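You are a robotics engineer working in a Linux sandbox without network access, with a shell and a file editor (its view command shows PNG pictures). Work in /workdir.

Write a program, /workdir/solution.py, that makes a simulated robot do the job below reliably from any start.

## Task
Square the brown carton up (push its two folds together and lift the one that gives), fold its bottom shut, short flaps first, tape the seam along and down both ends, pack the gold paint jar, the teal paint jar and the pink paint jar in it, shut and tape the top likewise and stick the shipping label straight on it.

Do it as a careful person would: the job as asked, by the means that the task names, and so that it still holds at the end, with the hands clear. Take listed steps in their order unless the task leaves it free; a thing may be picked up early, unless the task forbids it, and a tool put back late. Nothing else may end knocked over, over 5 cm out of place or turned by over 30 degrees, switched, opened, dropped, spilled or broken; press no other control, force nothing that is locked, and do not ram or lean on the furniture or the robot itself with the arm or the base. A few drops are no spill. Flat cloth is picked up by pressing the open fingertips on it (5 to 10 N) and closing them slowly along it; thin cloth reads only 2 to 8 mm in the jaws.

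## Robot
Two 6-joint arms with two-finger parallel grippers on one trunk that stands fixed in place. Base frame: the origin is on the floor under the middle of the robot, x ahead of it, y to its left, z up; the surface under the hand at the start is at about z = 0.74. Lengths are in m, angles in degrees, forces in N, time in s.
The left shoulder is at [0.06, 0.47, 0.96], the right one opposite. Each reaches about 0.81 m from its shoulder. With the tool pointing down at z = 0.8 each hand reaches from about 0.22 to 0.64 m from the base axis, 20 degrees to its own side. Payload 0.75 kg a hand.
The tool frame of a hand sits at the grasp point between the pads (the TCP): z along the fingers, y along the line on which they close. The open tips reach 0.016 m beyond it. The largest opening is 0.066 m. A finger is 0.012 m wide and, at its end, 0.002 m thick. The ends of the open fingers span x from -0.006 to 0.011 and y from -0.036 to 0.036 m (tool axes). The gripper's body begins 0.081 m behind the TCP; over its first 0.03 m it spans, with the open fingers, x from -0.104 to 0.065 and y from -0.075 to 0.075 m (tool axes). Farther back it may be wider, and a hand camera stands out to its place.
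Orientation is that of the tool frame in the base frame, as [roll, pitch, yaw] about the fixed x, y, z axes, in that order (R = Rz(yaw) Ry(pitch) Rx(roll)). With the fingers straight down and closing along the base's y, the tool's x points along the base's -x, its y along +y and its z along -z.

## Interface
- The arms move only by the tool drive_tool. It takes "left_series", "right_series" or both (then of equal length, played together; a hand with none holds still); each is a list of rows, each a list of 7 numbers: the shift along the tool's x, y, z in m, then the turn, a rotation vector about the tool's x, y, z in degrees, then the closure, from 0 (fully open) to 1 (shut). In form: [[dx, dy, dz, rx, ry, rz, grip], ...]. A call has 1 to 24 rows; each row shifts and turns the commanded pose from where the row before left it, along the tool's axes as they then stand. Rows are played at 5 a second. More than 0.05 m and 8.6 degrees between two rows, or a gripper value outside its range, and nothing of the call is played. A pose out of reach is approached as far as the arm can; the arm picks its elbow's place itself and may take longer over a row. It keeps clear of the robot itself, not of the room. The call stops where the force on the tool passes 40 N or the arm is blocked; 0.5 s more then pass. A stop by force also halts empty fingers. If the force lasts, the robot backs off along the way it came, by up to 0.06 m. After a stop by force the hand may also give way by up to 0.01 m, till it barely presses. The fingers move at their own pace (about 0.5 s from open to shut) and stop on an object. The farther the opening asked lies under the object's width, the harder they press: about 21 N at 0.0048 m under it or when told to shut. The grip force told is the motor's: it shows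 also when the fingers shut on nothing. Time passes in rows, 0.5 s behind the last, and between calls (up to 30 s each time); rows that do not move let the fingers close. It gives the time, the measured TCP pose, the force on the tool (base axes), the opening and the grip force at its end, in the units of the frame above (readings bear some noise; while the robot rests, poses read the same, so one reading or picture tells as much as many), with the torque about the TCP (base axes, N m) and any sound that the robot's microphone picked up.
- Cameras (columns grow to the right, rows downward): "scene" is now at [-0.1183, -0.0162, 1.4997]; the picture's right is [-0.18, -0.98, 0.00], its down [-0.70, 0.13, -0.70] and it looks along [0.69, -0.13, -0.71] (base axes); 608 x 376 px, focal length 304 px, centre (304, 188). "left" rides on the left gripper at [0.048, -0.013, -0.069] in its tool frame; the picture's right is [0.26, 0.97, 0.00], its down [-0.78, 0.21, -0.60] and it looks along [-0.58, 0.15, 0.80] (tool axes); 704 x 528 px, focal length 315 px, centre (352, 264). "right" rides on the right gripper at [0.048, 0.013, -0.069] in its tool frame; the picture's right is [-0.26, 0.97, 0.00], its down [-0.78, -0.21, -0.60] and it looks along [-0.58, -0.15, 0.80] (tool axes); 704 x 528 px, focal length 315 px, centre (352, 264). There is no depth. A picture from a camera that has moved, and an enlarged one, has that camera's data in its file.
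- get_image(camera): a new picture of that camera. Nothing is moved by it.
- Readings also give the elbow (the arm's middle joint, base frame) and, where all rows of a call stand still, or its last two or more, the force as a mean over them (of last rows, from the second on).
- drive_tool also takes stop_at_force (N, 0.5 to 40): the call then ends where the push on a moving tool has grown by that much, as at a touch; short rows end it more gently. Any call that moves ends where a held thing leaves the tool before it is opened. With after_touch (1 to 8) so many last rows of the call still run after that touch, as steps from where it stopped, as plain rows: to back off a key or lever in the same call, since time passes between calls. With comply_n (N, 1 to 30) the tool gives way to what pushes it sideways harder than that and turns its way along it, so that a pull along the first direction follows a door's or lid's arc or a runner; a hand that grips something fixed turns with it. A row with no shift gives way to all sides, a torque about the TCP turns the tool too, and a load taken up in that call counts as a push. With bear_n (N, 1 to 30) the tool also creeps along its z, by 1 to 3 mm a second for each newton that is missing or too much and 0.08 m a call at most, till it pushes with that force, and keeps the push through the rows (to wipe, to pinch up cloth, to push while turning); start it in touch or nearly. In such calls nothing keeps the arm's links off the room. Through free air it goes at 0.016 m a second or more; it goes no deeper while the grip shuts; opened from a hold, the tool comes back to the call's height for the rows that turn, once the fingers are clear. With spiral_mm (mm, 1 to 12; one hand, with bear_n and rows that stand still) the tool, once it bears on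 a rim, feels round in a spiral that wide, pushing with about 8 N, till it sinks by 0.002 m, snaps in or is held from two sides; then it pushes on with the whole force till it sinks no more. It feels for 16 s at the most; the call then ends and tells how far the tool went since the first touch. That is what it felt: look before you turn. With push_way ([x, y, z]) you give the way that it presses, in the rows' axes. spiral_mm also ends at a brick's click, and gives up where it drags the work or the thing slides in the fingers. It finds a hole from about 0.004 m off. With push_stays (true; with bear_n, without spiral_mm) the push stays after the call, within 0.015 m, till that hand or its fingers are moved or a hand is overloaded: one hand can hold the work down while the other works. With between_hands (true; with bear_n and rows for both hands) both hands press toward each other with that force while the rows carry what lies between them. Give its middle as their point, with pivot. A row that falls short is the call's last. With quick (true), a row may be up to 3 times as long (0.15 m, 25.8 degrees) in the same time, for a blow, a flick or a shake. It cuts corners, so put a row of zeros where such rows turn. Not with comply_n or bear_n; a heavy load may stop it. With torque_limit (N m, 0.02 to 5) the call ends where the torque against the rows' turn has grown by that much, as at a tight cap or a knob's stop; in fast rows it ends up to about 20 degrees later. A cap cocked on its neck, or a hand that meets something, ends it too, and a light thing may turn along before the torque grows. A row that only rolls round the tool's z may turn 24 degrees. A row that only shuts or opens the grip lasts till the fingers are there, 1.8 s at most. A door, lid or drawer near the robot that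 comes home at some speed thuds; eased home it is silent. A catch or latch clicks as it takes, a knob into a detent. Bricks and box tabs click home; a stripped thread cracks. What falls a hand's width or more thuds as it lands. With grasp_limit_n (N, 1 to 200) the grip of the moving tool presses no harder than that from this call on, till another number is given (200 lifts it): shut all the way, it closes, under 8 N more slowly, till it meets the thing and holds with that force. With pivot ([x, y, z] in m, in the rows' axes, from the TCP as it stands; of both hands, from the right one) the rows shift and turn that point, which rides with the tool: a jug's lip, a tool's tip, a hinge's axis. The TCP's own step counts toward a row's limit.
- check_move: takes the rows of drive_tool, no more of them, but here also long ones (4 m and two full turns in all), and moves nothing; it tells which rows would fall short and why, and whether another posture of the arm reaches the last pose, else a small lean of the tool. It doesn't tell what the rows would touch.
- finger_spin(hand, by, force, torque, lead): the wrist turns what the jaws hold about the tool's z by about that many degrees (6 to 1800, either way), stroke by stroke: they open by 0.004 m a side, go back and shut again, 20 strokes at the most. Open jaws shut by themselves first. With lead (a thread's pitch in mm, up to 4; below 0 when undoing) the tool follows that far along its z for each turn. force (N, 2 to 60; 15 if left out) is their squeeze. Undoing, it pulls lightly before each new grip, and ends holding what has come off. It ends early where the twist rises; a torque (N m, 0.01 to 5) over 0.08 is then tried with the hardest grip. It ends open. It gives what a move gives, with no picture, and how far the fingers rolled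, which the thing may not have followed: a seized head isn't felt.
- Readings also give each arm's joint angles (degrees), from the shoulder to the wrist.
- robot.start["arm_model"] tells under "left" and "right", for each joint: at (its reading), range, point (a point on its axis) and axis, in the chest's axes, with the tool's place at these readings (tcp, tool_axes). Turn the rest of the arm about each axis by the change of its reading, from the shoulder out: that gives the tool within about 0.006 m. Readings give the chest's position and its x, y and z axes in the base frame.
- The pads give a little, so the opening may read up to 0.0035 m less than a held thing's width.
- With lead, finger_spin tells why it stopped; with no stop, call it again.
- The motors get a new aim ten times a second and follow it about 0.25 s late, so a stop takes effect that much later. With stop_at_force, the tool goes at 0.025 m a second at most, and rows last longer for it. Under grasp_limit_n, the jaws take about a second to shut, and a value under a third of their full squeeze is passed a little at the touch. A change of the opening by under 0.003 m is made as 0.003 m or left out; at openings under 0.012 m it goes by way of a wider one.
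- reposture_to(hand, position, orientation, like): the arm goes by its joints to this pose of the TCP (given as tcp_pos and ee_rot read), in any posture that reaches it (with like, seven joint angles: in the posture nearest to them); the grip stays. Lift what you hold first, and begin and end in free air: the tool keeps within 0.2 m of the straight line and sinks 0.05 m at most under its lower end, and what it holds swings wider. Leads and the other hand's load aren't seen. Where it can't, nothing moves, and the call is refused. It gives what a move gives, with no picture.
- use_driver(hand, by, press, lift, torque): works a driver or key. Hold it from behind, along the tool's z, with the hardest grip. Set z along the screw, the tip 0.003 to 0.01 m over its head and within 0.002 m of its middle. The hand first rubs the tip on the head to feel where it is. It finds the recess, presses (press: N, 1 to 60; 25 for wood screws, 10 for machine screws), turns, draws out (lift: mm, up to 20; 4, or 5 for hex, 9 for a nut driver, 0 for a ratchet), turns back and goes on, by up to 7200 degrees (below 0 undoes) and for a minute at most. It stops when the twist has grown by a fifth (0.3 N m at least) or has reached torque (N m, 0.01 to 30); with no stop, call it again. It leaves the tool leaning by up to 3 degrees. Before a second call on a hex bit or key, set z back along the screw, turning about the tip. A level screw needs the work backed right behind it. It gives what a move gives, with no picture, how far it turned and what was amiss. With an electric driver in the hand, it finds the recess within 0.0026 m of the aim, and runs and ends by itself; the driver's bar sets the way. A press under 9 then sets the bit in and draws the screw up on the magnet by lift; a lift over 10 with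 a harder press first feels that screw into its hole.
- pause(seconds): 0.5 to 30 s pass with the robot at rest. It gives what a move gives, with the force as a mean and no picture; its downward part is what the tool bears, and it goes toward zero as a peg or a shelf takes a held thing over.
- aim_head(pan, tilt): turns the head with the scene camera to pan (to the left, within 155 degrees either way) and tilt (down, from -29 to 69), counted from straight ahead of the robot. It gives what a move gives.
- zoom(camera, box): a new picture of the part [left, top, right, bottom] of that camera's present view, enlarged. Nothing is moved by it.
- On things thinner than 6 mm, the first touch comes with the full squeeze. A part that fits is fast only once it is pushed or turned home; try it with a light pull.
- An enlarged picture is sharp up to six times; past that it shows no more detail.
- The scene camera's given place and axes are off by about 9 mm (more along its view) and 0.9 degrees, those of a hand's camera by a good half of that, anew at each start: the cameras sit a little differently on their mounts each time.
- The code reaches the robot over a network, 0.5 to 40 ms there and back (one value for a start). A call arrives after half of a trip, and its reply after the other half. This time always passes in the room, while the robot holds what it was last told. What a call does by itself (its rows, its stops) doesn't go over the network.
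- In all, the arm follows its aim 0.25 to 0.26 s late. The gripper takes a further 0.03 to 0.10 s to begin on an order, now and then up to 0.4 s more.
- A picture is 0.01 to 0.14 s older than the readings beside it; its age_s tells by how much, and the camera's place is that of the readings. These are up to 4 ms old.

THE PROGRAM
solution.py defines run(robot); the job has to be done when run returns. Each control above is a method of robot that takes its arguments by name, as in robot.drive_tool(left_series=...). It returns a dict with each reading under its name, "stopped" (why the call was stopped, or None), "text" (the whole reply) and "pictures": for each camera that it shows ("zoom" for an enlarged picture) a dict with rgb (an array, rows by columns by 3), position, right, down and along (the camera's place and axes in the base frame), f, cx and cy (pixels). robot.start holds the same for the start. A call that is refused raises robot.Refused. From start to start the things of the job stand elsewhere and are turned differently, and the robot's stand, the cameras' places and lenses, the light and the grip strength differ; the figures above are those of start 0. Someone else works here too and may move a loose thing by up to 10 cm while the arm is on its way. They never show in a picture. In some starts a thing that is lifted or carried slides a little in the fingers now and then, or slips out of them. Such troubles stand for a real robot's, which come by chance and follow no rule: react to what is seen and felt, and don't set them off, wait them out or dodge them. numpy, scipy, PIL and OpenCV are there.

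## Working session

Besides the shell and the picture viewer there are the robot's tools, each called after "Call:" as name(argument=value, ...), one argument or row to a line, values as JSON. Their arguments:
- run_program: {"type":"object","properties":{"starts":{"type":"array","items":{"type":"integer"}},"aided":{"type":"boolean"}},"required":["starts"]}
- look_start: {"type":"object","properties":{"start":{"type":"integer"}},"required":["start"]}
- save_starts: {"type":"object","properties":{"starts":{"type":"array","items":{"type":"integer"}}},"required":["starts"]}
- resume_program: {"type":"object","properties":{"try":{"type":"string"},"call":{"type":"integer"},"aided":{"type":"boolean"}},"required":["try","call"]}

Start 0 reads:
time_s: 0.0
left_tcp_pos: [0.3423, 0.0909, 0.9892]
left_ee_rot: [179.5, -0.4, 180.0]
left_ft_force: [0.2, 0.5, -0.4]
left_ft_torque: [0.03, 0.03, -0.02]
left_width: 0.0661
left_gripper_force: 0.1
left_joint angles: [53.3, 23.9, 0.0, 70.2, 0.0, 86.6, 53.2]
left_elbow: [0.1649, 0.329, 1.2101]
right_tcp_pos: [0.3608, -0.2116, 1.0264]
right_ee_rot: [-179.7, -0.3, -179.8]
right_ft_force: [0.2, -0.2, 0.1]
right_ft_torque: [-0.06, 0.04, -0.02]
right_width: 0.0661
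right_gripper_force: 0.1
right_joint angles: [40.7, 7.6, 0.0, 86.8, 0.0, 86.0, 40.4]
right_elbow: [0.1349, -0.405, 1.2493]
chest position: [0.0003, 0.0001, 0.9601]
chest axes: [[1.0, 0.0004, 0.0], [-0.0004, 1.0, 0.0], [0.0, 0.0, 1.0]]
head pan, tilt: [-10.3, 45.2]
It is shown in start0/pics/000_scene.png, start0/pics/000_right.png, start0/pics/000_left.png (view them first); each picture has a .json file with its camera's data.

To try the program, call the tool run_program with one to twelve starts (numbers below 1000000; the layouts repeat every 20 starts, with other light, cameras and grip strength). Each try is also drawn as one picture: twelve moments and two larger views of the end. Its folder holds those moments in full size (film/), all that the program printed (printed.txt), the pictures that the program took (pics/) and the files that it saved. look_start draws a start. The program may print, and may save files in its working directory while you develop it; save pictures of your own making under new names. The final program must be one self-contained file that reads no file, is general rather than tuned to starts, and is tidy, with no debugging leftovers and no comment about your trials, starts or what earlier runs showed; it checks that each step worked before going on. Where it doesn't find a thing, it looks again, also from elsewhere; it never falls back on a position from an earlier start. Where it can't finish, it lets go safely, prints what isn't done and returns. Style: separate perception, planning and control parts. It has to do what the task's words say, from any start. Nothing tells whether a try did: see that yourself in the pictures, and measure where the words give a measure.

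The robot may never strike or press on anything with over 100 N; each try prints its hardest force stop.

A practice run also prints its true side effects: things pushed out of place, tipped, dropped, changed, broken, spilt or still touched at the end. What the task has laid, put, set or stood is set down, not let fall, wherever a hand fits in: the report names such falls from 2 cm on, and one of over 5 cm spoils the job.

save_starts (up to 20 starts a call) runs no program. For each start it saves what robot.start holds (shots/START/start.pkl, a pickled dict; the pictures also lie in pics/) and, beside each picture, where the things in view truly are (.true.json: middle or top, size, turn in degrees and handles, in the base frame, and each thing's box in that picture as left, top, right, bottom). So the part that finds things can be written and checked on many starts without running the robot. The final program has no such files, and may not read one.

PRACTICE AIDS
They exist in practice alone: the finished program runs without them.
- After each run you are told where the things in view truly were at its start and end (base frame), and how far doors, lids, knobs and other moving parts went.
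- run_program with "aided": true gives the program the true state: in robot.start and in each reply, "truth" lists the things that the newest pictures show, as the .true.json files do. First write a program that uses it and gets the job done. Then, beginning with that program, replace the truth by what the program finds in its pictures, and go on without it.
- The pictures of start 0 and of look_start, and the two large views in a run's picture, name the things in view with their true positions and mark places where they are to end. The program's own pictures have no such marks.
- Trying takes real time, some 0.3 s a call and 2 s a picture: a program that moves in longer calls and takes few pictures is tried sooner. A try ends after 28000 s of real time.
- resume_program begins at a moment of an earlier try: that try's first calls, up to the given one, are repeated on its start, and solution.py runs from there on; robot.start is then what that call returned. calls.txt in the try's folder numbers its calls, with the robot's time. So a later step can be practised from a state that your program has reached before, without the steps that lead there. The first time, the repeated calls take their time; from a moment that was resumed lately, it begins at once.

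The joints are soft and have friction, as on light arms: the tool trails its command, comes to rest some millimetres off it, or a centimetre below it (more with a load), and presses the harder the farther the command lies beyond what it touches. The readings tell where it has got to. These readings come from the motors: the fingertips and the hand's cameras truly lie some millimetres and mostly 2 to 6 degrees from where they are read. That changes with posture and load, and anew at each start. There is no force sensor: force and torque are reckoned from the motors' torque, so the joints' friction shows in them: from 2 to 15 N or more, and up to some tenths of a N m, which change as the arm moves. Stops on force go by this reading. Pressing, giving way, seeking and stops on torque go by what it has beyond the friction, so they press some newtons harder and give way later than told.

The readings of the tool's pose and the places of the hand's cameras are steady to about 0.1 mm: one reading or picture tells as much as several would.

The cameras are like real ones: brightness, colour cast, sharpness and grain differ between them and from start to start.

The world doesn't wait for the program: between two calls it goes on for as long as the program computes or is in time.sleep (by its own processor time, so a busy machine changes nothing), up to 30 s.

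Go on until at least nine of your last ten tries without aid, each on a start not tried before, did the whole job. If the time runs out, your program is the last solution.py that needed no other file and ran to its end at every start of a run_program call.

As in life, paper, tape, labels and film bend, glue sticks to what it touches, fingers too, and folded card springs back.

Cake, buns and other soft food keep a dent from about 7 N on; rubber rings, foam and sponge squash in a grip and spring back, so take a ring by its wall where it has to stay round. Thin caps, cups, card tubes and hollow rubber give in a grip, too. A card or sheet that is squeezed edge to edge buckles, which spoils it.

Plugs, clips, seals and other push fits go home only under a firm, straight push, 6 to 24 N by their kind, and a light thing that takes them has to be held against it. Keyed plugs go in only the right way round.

```bash
cd /workdir; ls -laR . | head -100; for f in start0/pics/*.json; do echo $f; cat $f; echo; done; nproc; free -g; python3 -V; pip list 2>/dev/null | head -80
```

```text
.:
total 16
drwxr-xr-x  4 agent agent 4096 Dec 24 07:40 .
drwxr-xr-x 22 root  root  4096 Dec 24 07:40 ..
drwxr-xr-x  2 agent agent 4096 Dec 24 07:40 pics
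drwxr-xr-x  3 agent agent 4096 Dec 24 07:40 start0

./pics:
total 8
drwxr-xr-x 2 agent agent 4096 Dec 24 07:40 .
drwxr-xr-x 4 agent agent 4096 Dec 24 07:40 ..

./start0:
total 12
drwxr-xr-x 3 agent agent 4096 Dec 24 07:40 .
drwxr-xr-x 4 agent agent 4096 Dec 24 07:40 ..
drwxr-xr-x 2 agent agent 4096 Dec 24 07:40 pics

./start0/pics:
total 1268
drwxr-xr-x 2 agent agent   4096 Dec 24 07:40 .
drwxr-xr-x 3 agent agent   4096 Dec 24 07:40 ..
-rw-r--r-- 1 agent agent    197 Jan  1  1970 000_left.json
-rw-r--r-- 1 agent agent 410855 Jan  1  1970 000_left.png
-rw-r--r-- 1 agent agent    200 Jan  1  1970 000_right.json
-rw-r--r-- 1 agent agent 563182 Jan  1  1970 000_right.png
-rw-r--r-- 1 agent agent    200 Jan  1  1970 000_scene.json
-rw-r--r-- 1 agent agent 298369 Jan  1  1970 000_scene.png
start0/pics/000_left.json
{"position": [0.2952, 0.0775, 1.0582], "right": [-0.255, 0.9669, 0.0094], "down": [0.7791, 0.1996, 0.5942], "along": [0.5727, 0.1588, -0.8043], "f": 315.1, "cx": 352.0, "cy": 264.0, "age_s": 0.116}
start0/pics/000_right.json
{"position": [0.3135, -0.1991, 1.095], "right": [0.2529, 0.9674, -0.0071], "down": [0.7794, -0.1995, 0.5939], "along": [0.5731, -0.1557, -0.8045], "f": 315.1, "cx": 352.0, "cy": 264.0, "age_s": 0.107}
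start0/pics/000_scene.json
{"position": [-0.1183, -0.0162, 1.4997], "right": [-0.1786, -0.9839, 0.0], "down": [-0.6985, 0.1268, -0.7043], "along": [0.693, -0.1258, -0.7099], "f": 303.8, "cx": 304.0, "cy": 188.0, "age_s": 0.117}
2
               total        used        free      shared  buff/cache   available
Mem:               3           0           3           0           0           3
Swap:              0           0           0
Python 3.13.15
```

View /workdir/start0/pics/000_scene.png

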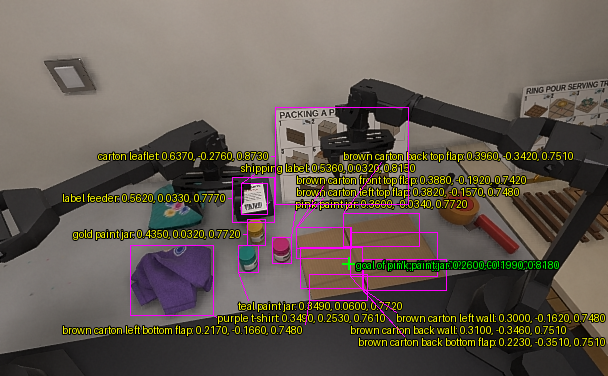

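View /workdir/start0/pics/000_left.png

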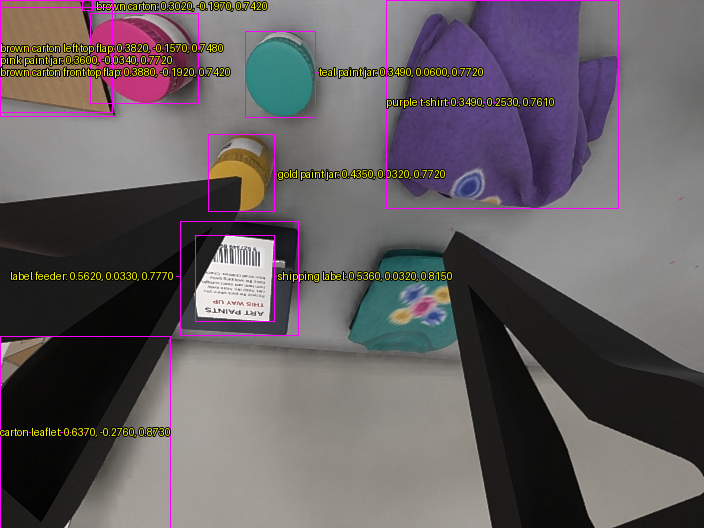

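View /workdir/start0/pics/000_right.png

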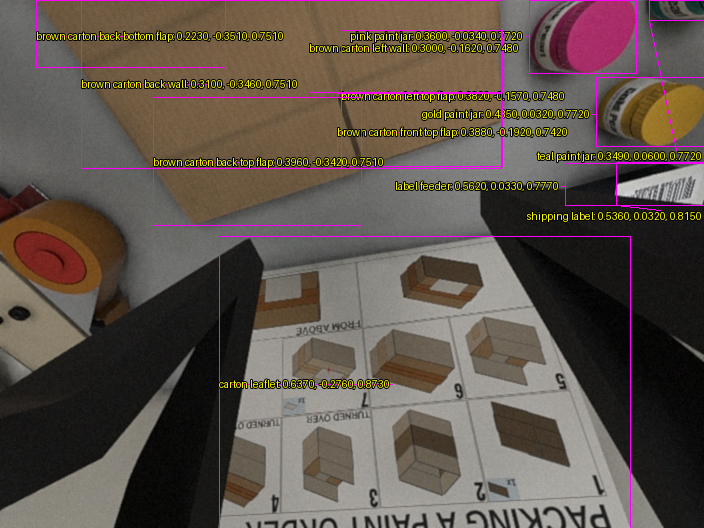

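Call:
save_starts(
  starts=[0,1,2,3,4,5,6,7,8,9,10,11,12,13,14,15,16,17,18,19],
)

```text
shots/0: start.pkl, pics/000_scene.true.json, pics/000_right.true.json, pics/000_left.true.json
shots/1: start.pkl, pics/000_scene.true.json, pics/000_right.true.json, pics/000_left.true.json
shots/2: start.pkl, pics/000_scene.true.json, pics/000_right.true.json, pics/000_left.true.json
shots/3: start.pkl, pics/000_scene.true.json, pics/000_right.true.json, pics/000_left.true.json
shots/4: start.pkl, pics/000_scene.true.json, pics/000_right.true.json, pics/000_left.true.json
shots/5: start.pkl, pics/000_scene.true.json, pics/000_right.true.json, pics/000_left.true.json
shots/6: start.pkl, pics/000_scene.true.json, pics/000_right.true.json, pics/000_left.true.json
shots/7: start.pkl, pics/000_scene.true.json, pics/000_right.true.json, pics/000_left.true.json
shots/8: start.pkl, pics/000_scene.true.json, pics/000_right.true.json, pics/000_left.true.json
shots/9: start.pkl, pics/000_scene.true.json, pics/000_right.true.json, pics/000_left.true.json
shots/10: start.pkl, pics/000_scene.true.json, pics/000_right.true.json, pics/000_left.true.json
shots/11: start.pkl, pics/000_scene.true.json, pics/000_right.true.json, pics/000_left.true.json
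shots/12: start.pkl, pics/000_scene.true.json, pics/000_right.true.json, pics/000_left.true.json
shots/13: start.pkl, pics/000_scene.true.json, pics/000_right.true.json, pics/000_left.true.json
shots/14: start.pkl, pics/000_scene.true.json, pics/000_right.true.json, pics/000_left.true.json
shots/15: start.pkl, pics/000_scene.true.json, pics/000_right.true.json, pics/000_left.true.json
shots/16: start.pkl, pics/000_scene.true.json, pics/000_right.true.json, pics/000_left.true.json
shots/17: start.pkl, pics/000_scene.true.json, pics/000_right.true.json, pics/000_left.true.json
shots/18: start.pkl, pics/000_scene.true.json, pics/000_right.true.json, pics/000_left.true.json
shots/19: start.pkl, pics/000_scene.true.json, pics/000_right.true.json, pics/000_left.true.json
```

```bash
cd /workdir; ls -R shots | head -40; cat shots/0/pics/*scene*.true.json; python3 -c "
import numpy, scipy, cv2, PIL; print(numpy.__version__, scipy.__version__, cv2.__version__, PIL.__version__)
import importlib
for m in ['matplotlib','mujoco','numba','torch','sklearn','skimage']:
    try: importlib.import_module(m); print(m,'ok')
    except Exception as e: print(m,'no')
"; which gcc g++ cc
```

```text
shots:
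0
1
10
11
12
13
14
15
16
17
18
19
2
3
4
5
6
7
8
9

shots/0:
pics
start.pkl

shots/0/pics:
000_left.json
000_left.png
000_left.true.json
000_right.json
000_right.png
000_right.true.json
000_scene.json
000_scene.png
000_scene.true.json

shots/1:
pics
start.pkl
{"time_s": 0.0, "things": [{"name": "brown carton", "centre": [0.302, -0.197, 0.742], "size": [0.22, 0.096, 0.004], "yaw": -87.0, "tilt": 0, "foot_top_z": [0.74, 0.743]}, {"name": "gold paint jar", "centre": [0.435, 0.032, 0.772], "size": [0.048, 0.048, 0.064], "yaw": -5.0, "tilt": 0, "foot_top_z": [0.74, 0.804], "box": [247, 219, 265, 245]}, {"name": "brown carton inside", "top": [0.26, -0.199, 0.818], "size": [0.208, 0.138], "yaw": -87.0}, {"name": "teal paint jar", "centre": [0.349, 0.06, 0.772], "size": [0.048, 0.048, 0.064], "yaw": 4.0, "tilt": 0, "foot_top_z": [0.74, 0.804], "box": [238, 245, 258, 272]}, {"name": "pink paint jar", "centre": [0.36, -0.034, 0.772], "size": [0.048, 0.048, 0.064], "yaw": -32.0, "tilt": 0, "foot_top_z": [0.74, 0.804], "box": [272, 237, 291, 263]}, {"name": "shipping label", "centre": [0.536, 0.032, 0.815], "size": [0.076, 0.114, 0.0], "yaw": -88.0, "tilt": 0, "foot_top_z": [0.814, 0.816], "box": [241, 183, 267, 214]}, {"name": "purple t-shirt", "centre": [0.349, 0.253, 0.761], "corners": [[0.276, 0.334, 0.749], [0.246, 0.199, 0.75], [0.409, 0.165, 0.755], [0.397, 0.361, 0.755]], "top_z": 0.798, "own_corners": [[0.306, 0.245, 0.745], [0.292, 0.272, 0.742], [0.335, 0.208, 0.741], [0.292, 0.327, 0.741]], "lies_open": 0.27, "neck": [0.388, 0.242, 0.746], "box": [130, 245, 213, 315]}, {"name": "brown carton left top flap", "centre": [0.382, -0.157, 0.748], "handles": [[0.412, -0.156, 0.748]], "moves": "turns", "axis": [-0.05, 1.0, -0.03], "pivot": [0.344, -0.159, 0.748], "now": 0.0, "shut_open":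 [90.0, 0.0], "box": [296, 227, 350, 258]}, {"name": "brown carton front top flap", "centre": [0.388, -0.192, 0.742], "handles": [[0.418, -0.19, 0.742]], "moves": "turns", "axis": [0.05, -1.0, 0.0], "pivot": [0.35, -0.194, 0.742], "now": 0.0, "shut_open": [90.0, 0.0], "box": [296, 227, 351, 248]}, {"name": "brown carton left wall", "centre": [0.3, -0.162, 0.748], "moves": "turns", "axis": [-1.0, -0.05, 0.0], "pivot": [0.304, -0.236, 0.749], "now": 2.0, "shut_open": [90.0, 0.0], "box": [300, 247, 362, 288]}, {"name": "brown carton back top flap", "centre": [0.396, -0.342, 0.751], "handles": [[0.426, -0.34, 0.751]], "moves": "turns", "axis": [-0.05, 1.0, 0.0], "pivot": [0.358, -0.344, 0.751], "now": 0.0, "shut_open": [90.0, 0.0], "box": [343, 213, 419, 246]}, {"name": "label feeder", "centre": [0.562, 0.033, 0.777], "size": [0.12, 0.118, 0.075], "yaw": -88.0, "tilt": 0, "foot_top_z": [0.74, 0.815], "box": [232, 177, 274, 222]}, {"name": "brown carton back wall", "centre": [0.31, -0.346, 0.751], "moves": "turns", "axis": [-1.0, -0.05, 0.0], "pivot": [0.315, -0.456, 0.749], "now": 178.0, "shut_open": [90.0, 0.0], "box": [350, 232, 437, 276]}, {"name": "brown carton left bottom flap", "centre": [0.217, -0.166, 0.748], "handles": [[0.189, -0.191, 0.749]], "moves": "turns", "axis": [0.05, -1.0, 0.03], "pivot": [0.256, -0.164, 0.748], "now": 0.0, "shut_open": [90.0, 0.0], "box": [309, 274, 367, 300]}, {"name": "brown carton back bottom flap", "centre": [0.223, -0.351, 0.751], "handles": [[0.196, -0.388, 0.751]], "moves": "turns", "axis": [0.05, -1.0, 0.0], "pivot": [0.261, -0.349, 0.751], "now": 0.0, "shut_open": [90.0, 0.0], "box": [363, 259, 446, 290]}, {"name": "carton leaflet", "centre": [0.637, -0.276, 0.873], "size": [0.42, 0.193, 0.265], "yaw": -94.0, "tilt": 0, "foot_top_z":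 [0.74, 1.005], "box": [275, 107, 408, 204]}]}2.3.5 1.16.1 4.12.0 12.3.0
matplotlib no
mujoco ok
numba no
torch no
sklearn no
skimage nowhich: no gcc in (/usr/local/sbin:/usr/local/bin:/usr/sbin:/usr/bin:/sbin:/bin)
which: no g++ in (/usr/local/sbin:/usr/local/bin:/usr/sbin:/usr/bin:/sbin:/bin)
which: no cc in (/usr/local/sbin:/usr/local/bin:/usr/sbin:/usr/bin:/sbin:/bin)
```

```bash
cd /workdir; python3 -c "
import pickle, json
s=pickle.load(open('shots/0/start.pkl','rb'))
for k,v in s.items():
    if k=='pictures':
        for c,p in v.items(): print(c,{a:(b.shape if hasattr(b,'shape') else b) for a,b in p.items()})
    else: print(k, v)
"
python3 - <<'E'
import json
for i in range(20):
    T={}
    for c in ['scene','left','right']:
        for t in json.load(open(f'/workdir/shots/{i}/pics/000_{c}.true.json'))['things']: T[t['name']]=t
    print('---',i)
    for n,t in T.items():
        if 'flap' in n or 'wall' in n: continue
        print('  ',n,t.get('centre',t.get('top')),t.get('size'),t.get('yaw'))
E
```

```text
stopped None
text time_s: 0.0
left_tcp_pos: [0.3423, 0.0909, 0.9892]
left_ee_rot: [179.5, -0.4, 180.0]
left_ft_force: [0.2, 0.5, -0.4]
left_ft_torque: [0.03, 0.03, -0.02]
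left_width: 0.0661
left_gripper_force: 0.1
left_joint angles: [53.3, 23.9, 0.0, 70.2, 0.0, 86.6, 53.2]
left_elbow: [0.1649, 0.329, 1.2101]
right_tcp_pos: [0.3608, -0.2116, 1.0264]
right_ee_rot: [-179.7, -0.3, -179.8]
right_ft_force: [0.2, -0.2, 0.1]
right_ft_torque: [-0.06, 0.04, -0.02]
right_width: 0.0661
right_gripper_force: 0.1
right_joint angles: [40.7, 7.6, 0.0, 86.8, 0.0, 86.0, 40.4]
right_elbow: [0.1349, -0.405, 1.2493]
chest position: [0.0003, 0.0001, 0.9601]
chest axes: [[1.0, 0.0004, 0.0], [-0.0004, 1.0, 0.0], [0.0, 0.0, 1.0]]
head pan, tilt: [-10.3, 45.2]
time_s 0.0
left_tcp_pos [0.3423, 0.0909, 0.9892]
left_ee_rot [179.5, -0.4, 180.0]
left_ft_force [0.2, 0.5, -0.4]
left_ft_torque [0.03, 0.03, -0.02]
left_width 0.0661
left_gripper_force 0.1
left_joint angles [53.3, 23.9, 0.0, 70.2, 0.0, 86.6, 53.2]
left_elbow [0.1649, 0.329, 1.2101]
right_tcp_pos [0.3608, -0.2116, 1.0264]
right_ee_rot [-179.7, -0.3, -179.8]
right_ft_force [0.2, -0.2, 0.1]
right_ft_torque [-0.06, 0.04, -0.02]
right_width 0.0661
right_gripper_force 0.1
right_joint angles [40.7, 7.6, 0.0, 86.8, 0.0, 86.0, 40.4]
right_elbow [0.1349, -0.405, 1.2493]
chest position [0.0003, 0.0001, 0.9601]
chest axes [[1.0, 0.0004, 0.0], [-0.0004, 1.0, 0.0], [0.0, 0.0, 1.0]]
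head pan, tilt [-10.3, 45.2]
scene {'position': (3,), 'right': (3,), 'down': (3,), 'along': (3,), 'f': 303.8, 'cx': 304.0, 'cy': 188.0, 'age_s': 0.117, 'rgb': (376, 608, 3)}
right {'position': (3,), 'right': (3,), 'down': (3,), 'along': (3,), 'f': 315.1, 'cx': 352.0, 'cy': 264.0, 'age_s': 0.107, 'rgb': (528, 704, 3)}
left {'position': (3,), 'right': (3,), 'down': (3,), 'along': (3,), 'f': 315.1, 'cx': 352.0, 'cy': 264.0, 'age_s': 0.116, 'rgb': (528, 704, 3)}
arm_model {'left': {'at': [53.34, 23.88, 0.0, 70.18, 0.03, 86.57, 53.24], 'range': [[-175.0, 175.0], [-104.0, 70.0], [0.0, 0.0], [2.0, 178.0], [-175.0, 175.0], [-105.0, 126.0], [-175.0, 175.0]], 'point': [[0.06, 0.47, -0.048], [0.06, 0.47, 0.0], [0.06, 0.47, 0.0], [0.165, 0.3289, 0.2502], [0.2841, 0.1688, 0.236], [0.3437, 0.0888, 0.2289], [0.343, 0.0897, 0.1242]], 'axis': [[0.0, 0.0, -1.0], [0.8022, 0.5971, 0.0], [0.0, 0.0, 0.0], [0.8022, 0.5971, 0.0], [-0.5956, 0.8002, 0.071], [0.8022, 0.5971, -0.0004], [0.007, -0.0087, 0.9999]], 'slides': [False, False, False, False, False, False, False], 'tcp': [0.3424, 0.0906, 0.0292], 'tool_axes': [[-1.0, 0.0009, 0.0062], [0.0009, 1.0, 0.0087], [-0.0062, 0.0087, -0.9999]]}, 'right': {'at': [40.66, 7.65, 0.0, 86.85, 0.01, 86.01, 40.42], 'range': [[-175.0, 175.0], [-104.0, 70.0], [0.0, 0.0], [2.0, 178.0], [-175.0, 175.0], [-105.0, 126.0], [-175.0, 175.0]], 'point': [[0.06, -0.47, -0.0481], [0.06, -0.47, 0.0], [0.06, -0.47, 0.0], [0.1351, -0.4055, 0.2894], [0.2863, -0.2756, 0.2737], [0.3619, -0.2107, 0.2659], [0.3612, -0.2112, 0.1612]], 'axis': [[0.0, 0.0, 1.0], [-0.6516, 0.7586, 0.0], [0.0, 0.0, 0.0], [-0.6516, 0.7586, 0.0], [0.7562, 0.6496, -0.0783], [-0.6516, 0.7586, 0.0001], [-0.0068, -0.0056, -1.0]], 'slides': [False, False, False, False, False, False, False], 'tcp': [0.3606,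 -0.2118, 0.0662], 'tool_axes': [[-1.0, -0.0033, 0.006], [-0.0034, 1.0, -0.0056], [-0.006, -0.0056, -1.0]]}}
--- 0
   brown carton [0.302, -0.197, 0.742] [0.22, 0.096, 0.004] -87.0
   gold paint jar [0.435, 0.032, 0.772] [0.048, 0.048, 0.064] -5.0
   brown carton inside [0.26, -0.199, 0.818] [0.208, 0.138] -87.0
   teal paint jar [0.349, 0.06, 0.772] [0.048, 0.048, 0.064] 4.0
   pink paint jar [0.36, -0.034, 0.772] [0.048, 0.048, 0.064] -32.0
   shipping label [0.536, 0.032, 0.815] [0.076, 0.114, 0.0] -88.0
   purple t-shirt [0.349, 0.253, 0.761] None None
   label feeder [0.562, 0.033, 0.777] [0.12, 0.118, 0.075] -88.0
   carton leaflet [0.637, -0.276, 0.873] [0.42, 0.193, 0.265] -94.0
--- 1
   brown carton [0.41, -0.223, 0.742] [0.22, 0.096, 0.004] -99.0
   gold paint jar [0.353, 0.092, 0.772] [0.048, 0.048, 0.064] 133.0
   brown carton inside [0.368, -0.216, 0.818] [0.208, 0.138] -99.0
   teal paint jar [0.503, 0.153, 0.772] [0.048, 0.048, 0.064] 133.0
   pink paint jar [0.468, -0.009, 0.772] [0.048, 0.048, 0.064] -176.0
   shipping label [0.622, 0.057, 0.815] [0.076, 0.114, 0.0] -99.0
   carton leaflet [0.697, -0.25, 0.873] [0.42, 0.193, 0.265] -90.0
   purple t-shirt [0.399, 0.303, 0.761] None None
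--- 2
   brown carton [0.378, -0.175, 0.742] [0.22, 0.096, 0.004] -90.0
   gold paint jar [0.423, 0.154, 0.772] [0.048, 0.048, 0.064] 150.0
   brown carton inside [0.336, -0.175, 0.818] [0.208, 0.138] -90.0
   teal paint jar [0.307, 0.054, 0.772] [0.048, 0.048, 0.064] 155.0
   pink paint jar [0.405, -0.013, 0.772] [0.048, 0.048, 0.064] -124.0
   shipping label [0.52, 0.08, 0.815] [0.076, 0.114, 0.0] -90.0
   label feeder [0.546, 0.08, 0.777] [0.12, 0.118, 0.075] -90.0
   purple t-shirt [0.349, 0.303, 0.761] None None
--- 3
   brown carton [0.384, -0.034, 0.742] [0.22, 0.096, 0.004] -114.0
   gold paint jar [0.442, 0.161, 0.772] [0.048, 0.048, 0.064] 173.0
   brown carton inside [0.345, -0.017, 0.818] [0.208, 0.138] -114.0
   teal paint jar [0.394, 0.262, 0.772] [0.048, 0.048, 0.064] -50.0
   pink paint jar [0.309, 0.227, 0.772] [0.048, 0.048, 0.064] 51.0
   shipping label [0.557, 0.248, 0.815] [0.076, 0.114, 0.0] -104.0
   label feeder [0.582, 0.242, 0.777] [0.12, 0.118, 0.075] -104.0
   purple t-shirt [0.349, 0.453, 0.761] None None
   folded teal t-shirt [0.6, 0.471, 0.77] [0.18, 0.199, 0.02] -89.0
--- 4
   gold paint jar [0.354, 0.198, 0.772] [0.048, 0.048, 0.064] 76.0
   brown carton inside [0.287, -0.15, 0.818] [0.208, 0.138] -77.0
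   teal paint jar [0.25, 0.099, 0.772] [0.048, 0.048, 0.064] -153.0
   pink paint jar [0.356, 0.043, 0.772] [0.048, 0.048, 0.064] -96.0
   shipping label [0.473, 0.154, 0.815] [0.076, 0.114, 0.0] -84.0
   label feeder [0.499, 0.157, 0.777] [0.12, 0.118, 0.075] -84.0
   purple t-shirt [0.349, 0.353, 0.761] None None
   carton leaflet [0.632, -0.168, 0.873] [0.42, 0.193, 0.265] -93.0
--- 5
   brown carton [0.434, -0.163, 0.742] [0.22, 0.096, 0.004] -94.0
   gold paint jar [0.418, 0.122, 0.772] [0.048, 0.048, 0.064] 7.0
   brown carton inside [0.392, -0.16, 0.818] [0.208, 0.138] -94.0
   teal paint jar [0.329, 0.074, 0.772] [0.048, 0.048, 0.064] -33.0
   pink paint jar [0.45, 0.039, 0.772] [0.048, 0.048, 0.064] 170.0
   shipping label [0.618, 0.073, 0.815] [0.076, 0.114, 0.0] -72.0
   carton leaflet [0.673, -0.232, 0.873] [0.42, 0.193, 0.265] -92.0
   purple t-shirt [0.399, 0.303, 0.761] None None
--- 6
   brown carton [0.368, -0.191, 0.742] [0.22, 0.096, 0.004] -72.0
   gold paint jar [0.335, -0.01, 0.772] [0.048, 0.048, 0.064] -80.0
   brown carton inside [0.328, -0.204, 0.818] [0.208, 0.138] -72.0
   teal paint jar [0.349, 0.176, 0.772] [0.048, 0.048, 0.064] 82.0
   pink paint jar [0.419, 0.08, 0.772] [0.048, 0.048, 0.064] -131.0
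   shipping label [0.548, 0.093, 0.815] [0.076, 0.114, 0.0] -92.0
   purple t-shirt [0.399, 0.303, 0.761] None None
   label feeder [0.574, 0.092, 0.777] [0.12, 0.118, 0.075] -92.0
--- 7
   brown carton [0.383, -0.164, 0.742] [0.22, 0.096, 0.004] -100.0
   gold paint jar [0.291, 0.005, 0.772] [0.048, 0.048, 0.064] 151.0
   brown carton inside [0.341, -0.157, 0.818] [0.208, 0.138] -100.0
   teal paint jar [0.441, 0.114, 0.772] [0.048, 0.048, 0.064] -15.0
   pink paint jar [0.451, 0.014, 0.772] [0.048, 0.048, 0.064] -36.0
   shipping label [0.567, 0.008, 0.815] [0.076, 0.114, 0.0] -98.0
   purple t-shirt [0.349, 0.253, 0.761] None None
   carton leaflet [0.633, -0.294, 0.873] [0.42, 0.193, 0.265] -89.0
--- 8
   brown carton [0.424, -0.06, 0.742] [0.22, 0.096, 0.004] -99.0
   gold paint jar [0.356, 0.224, 0.772] [0.048, 0.048, 0.064] 163.0
   brown carton inside [0.383, -0.053, 0.818] [0.208, 0.138] -99.0
   teal paint jar [0.45, 0.155, 0.772] [0.048, 0.048, 0.064] -125.0
   pink paint jar [0.459, 0.326, 0.772] [0.048, 0.048, 0.064] -110.0
   shipping label [0.59, 0.205, 0.815] [0.076, 0.114, 0.0] -54.0
   purple t-shirt [0.399, 0.453, 0.761] None None
   label feeder [0.611, 0.22, 0.777] [0.12, 0.118, 0.075] -54.0
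--- 9
   brown carton [0.398, -0.108, 0.742] [0.22, 0.096, 0.004] -103.0
   gold paint jar [0.366, 0.097, 0.772] [0.048, 0.048, 0.064] -163.0
   brown carton inside [0.357, -0.099, 0.818] [0.208, 0.138] -103.0
   teal paint jar [0.286, 0.204, 0.772] [0.048, 0.048, 0.064] -113.0
   pink paint jar [0.41, 0.192, 0.772] [0.048, 0.048, 0.064] -81.0
   shipping label [0.55, 0.098, 0.815] [0.076, 0.114, 0.0] -63.0
   purple t-shirt [0.349, 0.353, 0.761] None None
   label feeder [0.573, 0.11, 0.777] [0.12, 0.118, 0.075] -63.0
--- 10
   brown carton [0.402, 0.021, 0.742] [0.22, 0.096, 0.004] -88.0
   gold paint jar [0.402, 0.213, 0.772] [0.048, 0.048, 0.064] -104.0
   brown carton inside [0.36, 0.02, 0.818] [0.208, 0.138] -88.0
   teal paint jar [0.441, 0.288, 0.772] [0.048, 0.048, 0.064] -21.0
   pink paint jar [0.544, 0.166, 0.772] [0.048, 0.048, 0.064] 41.0
   shipping label [0.601, 0.278, 0.815] [0.076, 0.114, 0.0] -87.0
   purple t-shirt [0.449, 0.453, 0.761] None None
   label feeder [0.627, 0.279, 0.777] [0.12, 0.118, 0.075] -87.0
--- 11
   brown carton [0.478, -0.075, 0.742] [0.22, 0.096, 0.004] -90.0
   gold paint jar [0.506, 0.213, 0.772] [0.048, 0.048, 0.064] 55.0
   brown carton inside [0.436, -0.075, 0.818] [0.208, 0.138] -90.0
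   teal paint jar [0.361, 0.187, 0.772] [0.048, 0.048, 0.064] 16.0
   pink paint jar [0.463, 0.09, 0.772] [0.048, 0.048, 0.064] -39.0
   shipping label [0.62, 0.18, 0.815] [0.076, 0.114, 0.0] -90.0
   purple t-shirt [0.449, 0.403, 0.761] None None
   label feeder [0.646, 0.18, 0.777] [0.12, 0.118, 0.075] -90.0
   folded teal t-shirt [0.706, 0.427, 0.75] [0.18, 0.199, 0.02] -91.0
--- 12
   gold paint jar [0.311, 0.158, 0.772] [0.048, 0.048, 0.064] 25.0
   brown carton inside [0.265, -0.036, 0.818] [0.208, 0.138] -69.0
   teal paint jar [0.426, 0.141, 0.772] [0.048, 0.048, 0.064] -95.0
   pink paint jar [0.306, 0.26, 0.772] [0.048, 0.048, 0.064] 46.0
   shipping label [0.577, 0.158, 0.815] [0.076, 0.114, 0.0] -72.0
   carton leaflet [0.647, -0.15, 0.873] [0.42, 0.193, 0.265] -90.0
   purple t-shirt [0.349, 0.403, 0.761] None None
   label feeder [0.601, 0.167, 0.777] [0.12, 0.118, 0.075] -72.0
   folded teal t-shirt [0.6, 0.421, 0.77] [0.18, 0.199, 0.02] -89.0
--- 13
   brown carton [0.478, -0.125, 0.742] [0.22, 0.096, 0.004] -90.0
   gold paint jar [0.353, 0.177, 0.772] [0.048, 0.048, 0.064] 94.0
   brown carton inside [0.436, -0.125, 0.818] [0.208, 0.138] -90.0
   teal paint jar [0.439, 0.2, 0.772] [0.048, 0.048, 0.064] -26.0
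   pink paint jar [0.432, 0.059, 0.772] [0.048, 0.048, 0.064] 178.0
   shipping label [0.62, 0.13, 0.815] [0.076, 0.114, 0.0] -90.0
   purple t-shirt [0.449, 0.353, 0.761] None None
   label feeder [0.646, 0.13, 0.777] [0.12, 0.118, 0.075] -90.0
--- 14
   brown carton [0.378, -0.125, 0.742] [0.22, 0.096, 0.004] -90.0
   gold paint jar [0.285, 0.065, 0.772] [0.048, 0.048, 0.064] -83.0
   brown carton inside [0.336, -0.125, 0.818] [0.208, 0.138] -90.0
   teal paint jar [0.323, 0.197, 0.772] [0.048, 0.048, 0.064] 6.0
   pink paint jar [0.405, 0.152, 0.772] [0.048, 0.048, 0.064] 20.0
   shipping label [0.52, 0.13, 0.815] [0.076, 0.114, 0.0] -90.0
   label feeder [0.546, 0.13, 0.777] [0.12, 0.118, 0.075] -90.0
   purple t-shirt [0.349, 0.353, 0.761] None None
--- 15
   brown carton [0.376, -0.257, 0.742] [0.22, 0.096, 0.004] -94.0
   gold paint jar [0.358, -0.052, 0.772] [0.048, 0.048, 0.064] -14.0
   brown carton inside [0.334, -0.255, 0.818] [0.208, 0.138] -94.0
   teal paint jar [0.417, 0.106, 0.772] [0.048, 0.048, 0.064] 7.0
   pink paint jar [0.443, -0.057, 0.772] [0.048, 0.048, 0.064] 130.0
   shipping label [0.587, 0.064, 0.815] [0.076, 0.114, 0.0] -83.0
   carton leaflet [0.678, -0.278, 0.873] [0.42, 0.193, 0.265] -89.0
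   purple t-shirt [0.399, 0.253, 0.761] None None
--- 16
   brown carton [0.423, -0.154, 0.742] [0.22, 0.096, 0.004] -86.0
   gold paint jar [0.369, 0.004, 0.772] [0.048, 0.048, 0.064] 89.0
   brown carton inside [0.381, -0.157, 0.818] [0.208, 0.138] -86.0
   teal paint jar [0.344, 0.15, 0.772] [0.048, 0.048, 0.064] 21.0
   pink paint jar [0.433, 0.094, 0.772] [0.048, 0.048, 0.064] 138.0
   shipping label [0.628, 0.066, 0.815] [0.076, 0.114, 0.0] -110.0
   purple t-shirt [0.399, 0.303, 0.761] None None
--- 17
   brown carton [0.423, -0.124, 0.742] [0.22, 0.096, 0.004] -101.0
   gold paint jar [0.38, 0.093, 0.772] [0.048, 0.048, 0.064] -106.0
   brown carton inside [0.382, -0.116, 0.818] [0.208, 0.138] -101.0
   teal paint jar [0.482, 0.119, 0.772] [0.048, 0.048, 0.064] -28.0
   pink paint jar [0.42, 0.202, 0.772] [0.048, 0.048, 0.064] 53.0
   shipping label [0.6, 0.162, 0.815] [0.076, 0.114, 0.0] -101.0
   carton leaflet [0.674, -0.144, 0.873] [0.42, 0.193, 0.265] -89.0
   red tape gun [0.433, -0.465, 0.769] [0.307, 0.125, 0.058] 13.0
--- 18
   gold paint jar [0.547, 0.131, 0.772] [0.048, 0.048, 0.064] -164.0
   brown carton inside [0.394, -0.104, 0.818] [0.208, 0.138] -100.0
   teal paint jar [0.367, 0.12, 0.772] [0.048, 0.048, 0.064] -176.0
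   pink paint jar [0.457, 0.157, 0.772] [0.048, 0.048, 0.064] 91.0
   shipping label [0.659, 0.201, 0.815] [0.076, 0.114, 0.0] -77.0
   carton leaflet [0.735, -0.148, 0.873] [0.42, 0.193, 0.265] -90.0
   purple t-shirt [0.449, 0.403, 0.761] None None
--- 19
   brown carton [0.411, -0.256, 0.742] [0.22, 0.096, 0.004] -92.0
   gold paint jar [0.484, 0.01, 0.772] [0.048, 0.048, 0.064] 166.0
   brown carton inside [0.369, -0.254, 0.818] [0.208, 0.138] -92.0
   teal paint jar [0.323, 0.04, 0.772] [0.048, 0.048, 0.064] -159.0
   pink paint jar [0.318, -0.069, 0.772] [0.048, 0.048, 0.064] -52.0
   shipping label [0.612, 0.053, 0.815] [0.076, 0.114, 0.0] -103.0
   carton leaflet [0.668, -0.263, 0.873] [0.42, 0.193, 0.265] -90.0
   red tape gun [0.438, -0.62, 0.769] [0.307, 0.125, 0.058] 5.0
```

```bash
cd /workdir; mkdir -p tools v; cat > tools/mont.py <<'E'
import sys, cv2, numpy as np
def mont(files, out, cols=3, w=608, labels=None):
    ims=[]
    for i,f in enumerate(files):
        im=cv2.imread(f) if isinstance(f,str) else f
        if im is None: continue
        s=w/im.shape[1]
        im=cv2.resize(im,None,fx=s,fy=s,interpolation=cv2.INTER_AREA if s<1 else cv2.INTER_CUBIC)
        lab=labels[i] if labels else ('/'.join(f.split('/')[-3:]) if isinstance(f,str) else str(i))
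        cv2.putText(im,lab,(4,14),cv2.FONT_HERSHEY_SIMPLEX,0.45,(0,255,255),1)
        ims.append(im)
    h=max(i.shape[0] for i in ims)
    ims=[np.pad(i,((0,h-i.shape[0]),(0,w-i.shape[1]),(0,0))) for i in ims]
    while len(ims)%cols: ims.append(np.zeros_like(ims[0]))
    cv2.imwrite(out,np.vstack([np.hstack(ims[i:i+cols]) for i in range(0,len(ims),cols)]))
if __name__=='__main__':
    mont(sys.argv[4:],sys.argv[1],int(sys.argv[2]),int(sys.argv[3]))
E
python3 tools/mont.py v/a.png 3 608 $(for i in 0 1 2 3 4 5 6 7 8 9 10 11; do echo shots/$i/pics/000_scene.png; done)
python3 tools/mont.py v/b.png 3 608 $(for i in 12 13 14 15 16 17 18 19; do echo shots/$i/pics/000_scene.png; done)
cat shots/17/pics/000_*.true.json | python3 -c "
import sys,re
s=sys.stdin.read()
for m in re.findall(r'\{\"name\": \"[^\"]*(?:tape|gun)[^}]*\}',s): print(m)"
```

```text
{"name": "red tape gun", "centre": [0.433, -0.465, 0.769], "size": [0.307, 0.125, 0.058], "yaw": 13.0, "tilt": 0, "foot_top_z": [0.74, 0.798], "handles": [[0.347, -0.504, 0.769]]}
{"name": "red tape gun", "centre": [0.433, -0.465, 0.769], "size": [0.307, 0.125, 0.058], "yaw": 13.0, "tilt": 0, "foot_top_z": [0.74, 0.798], "handles": [[0.347, -0.504, 0.769]], "box": [0, 231, 167, 394]}
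{"name": "red tape gun", "centre": [0.433, -0.465, 0.769], "size": [0.307, 0.125, 0.058], "yaw": 13.0, "tilt": 0, "foot_top_z": [0.74, 0.798], "handles": [[0.347, -0.504, 0.769]], "box": [372, 93, 426, 158]}
```

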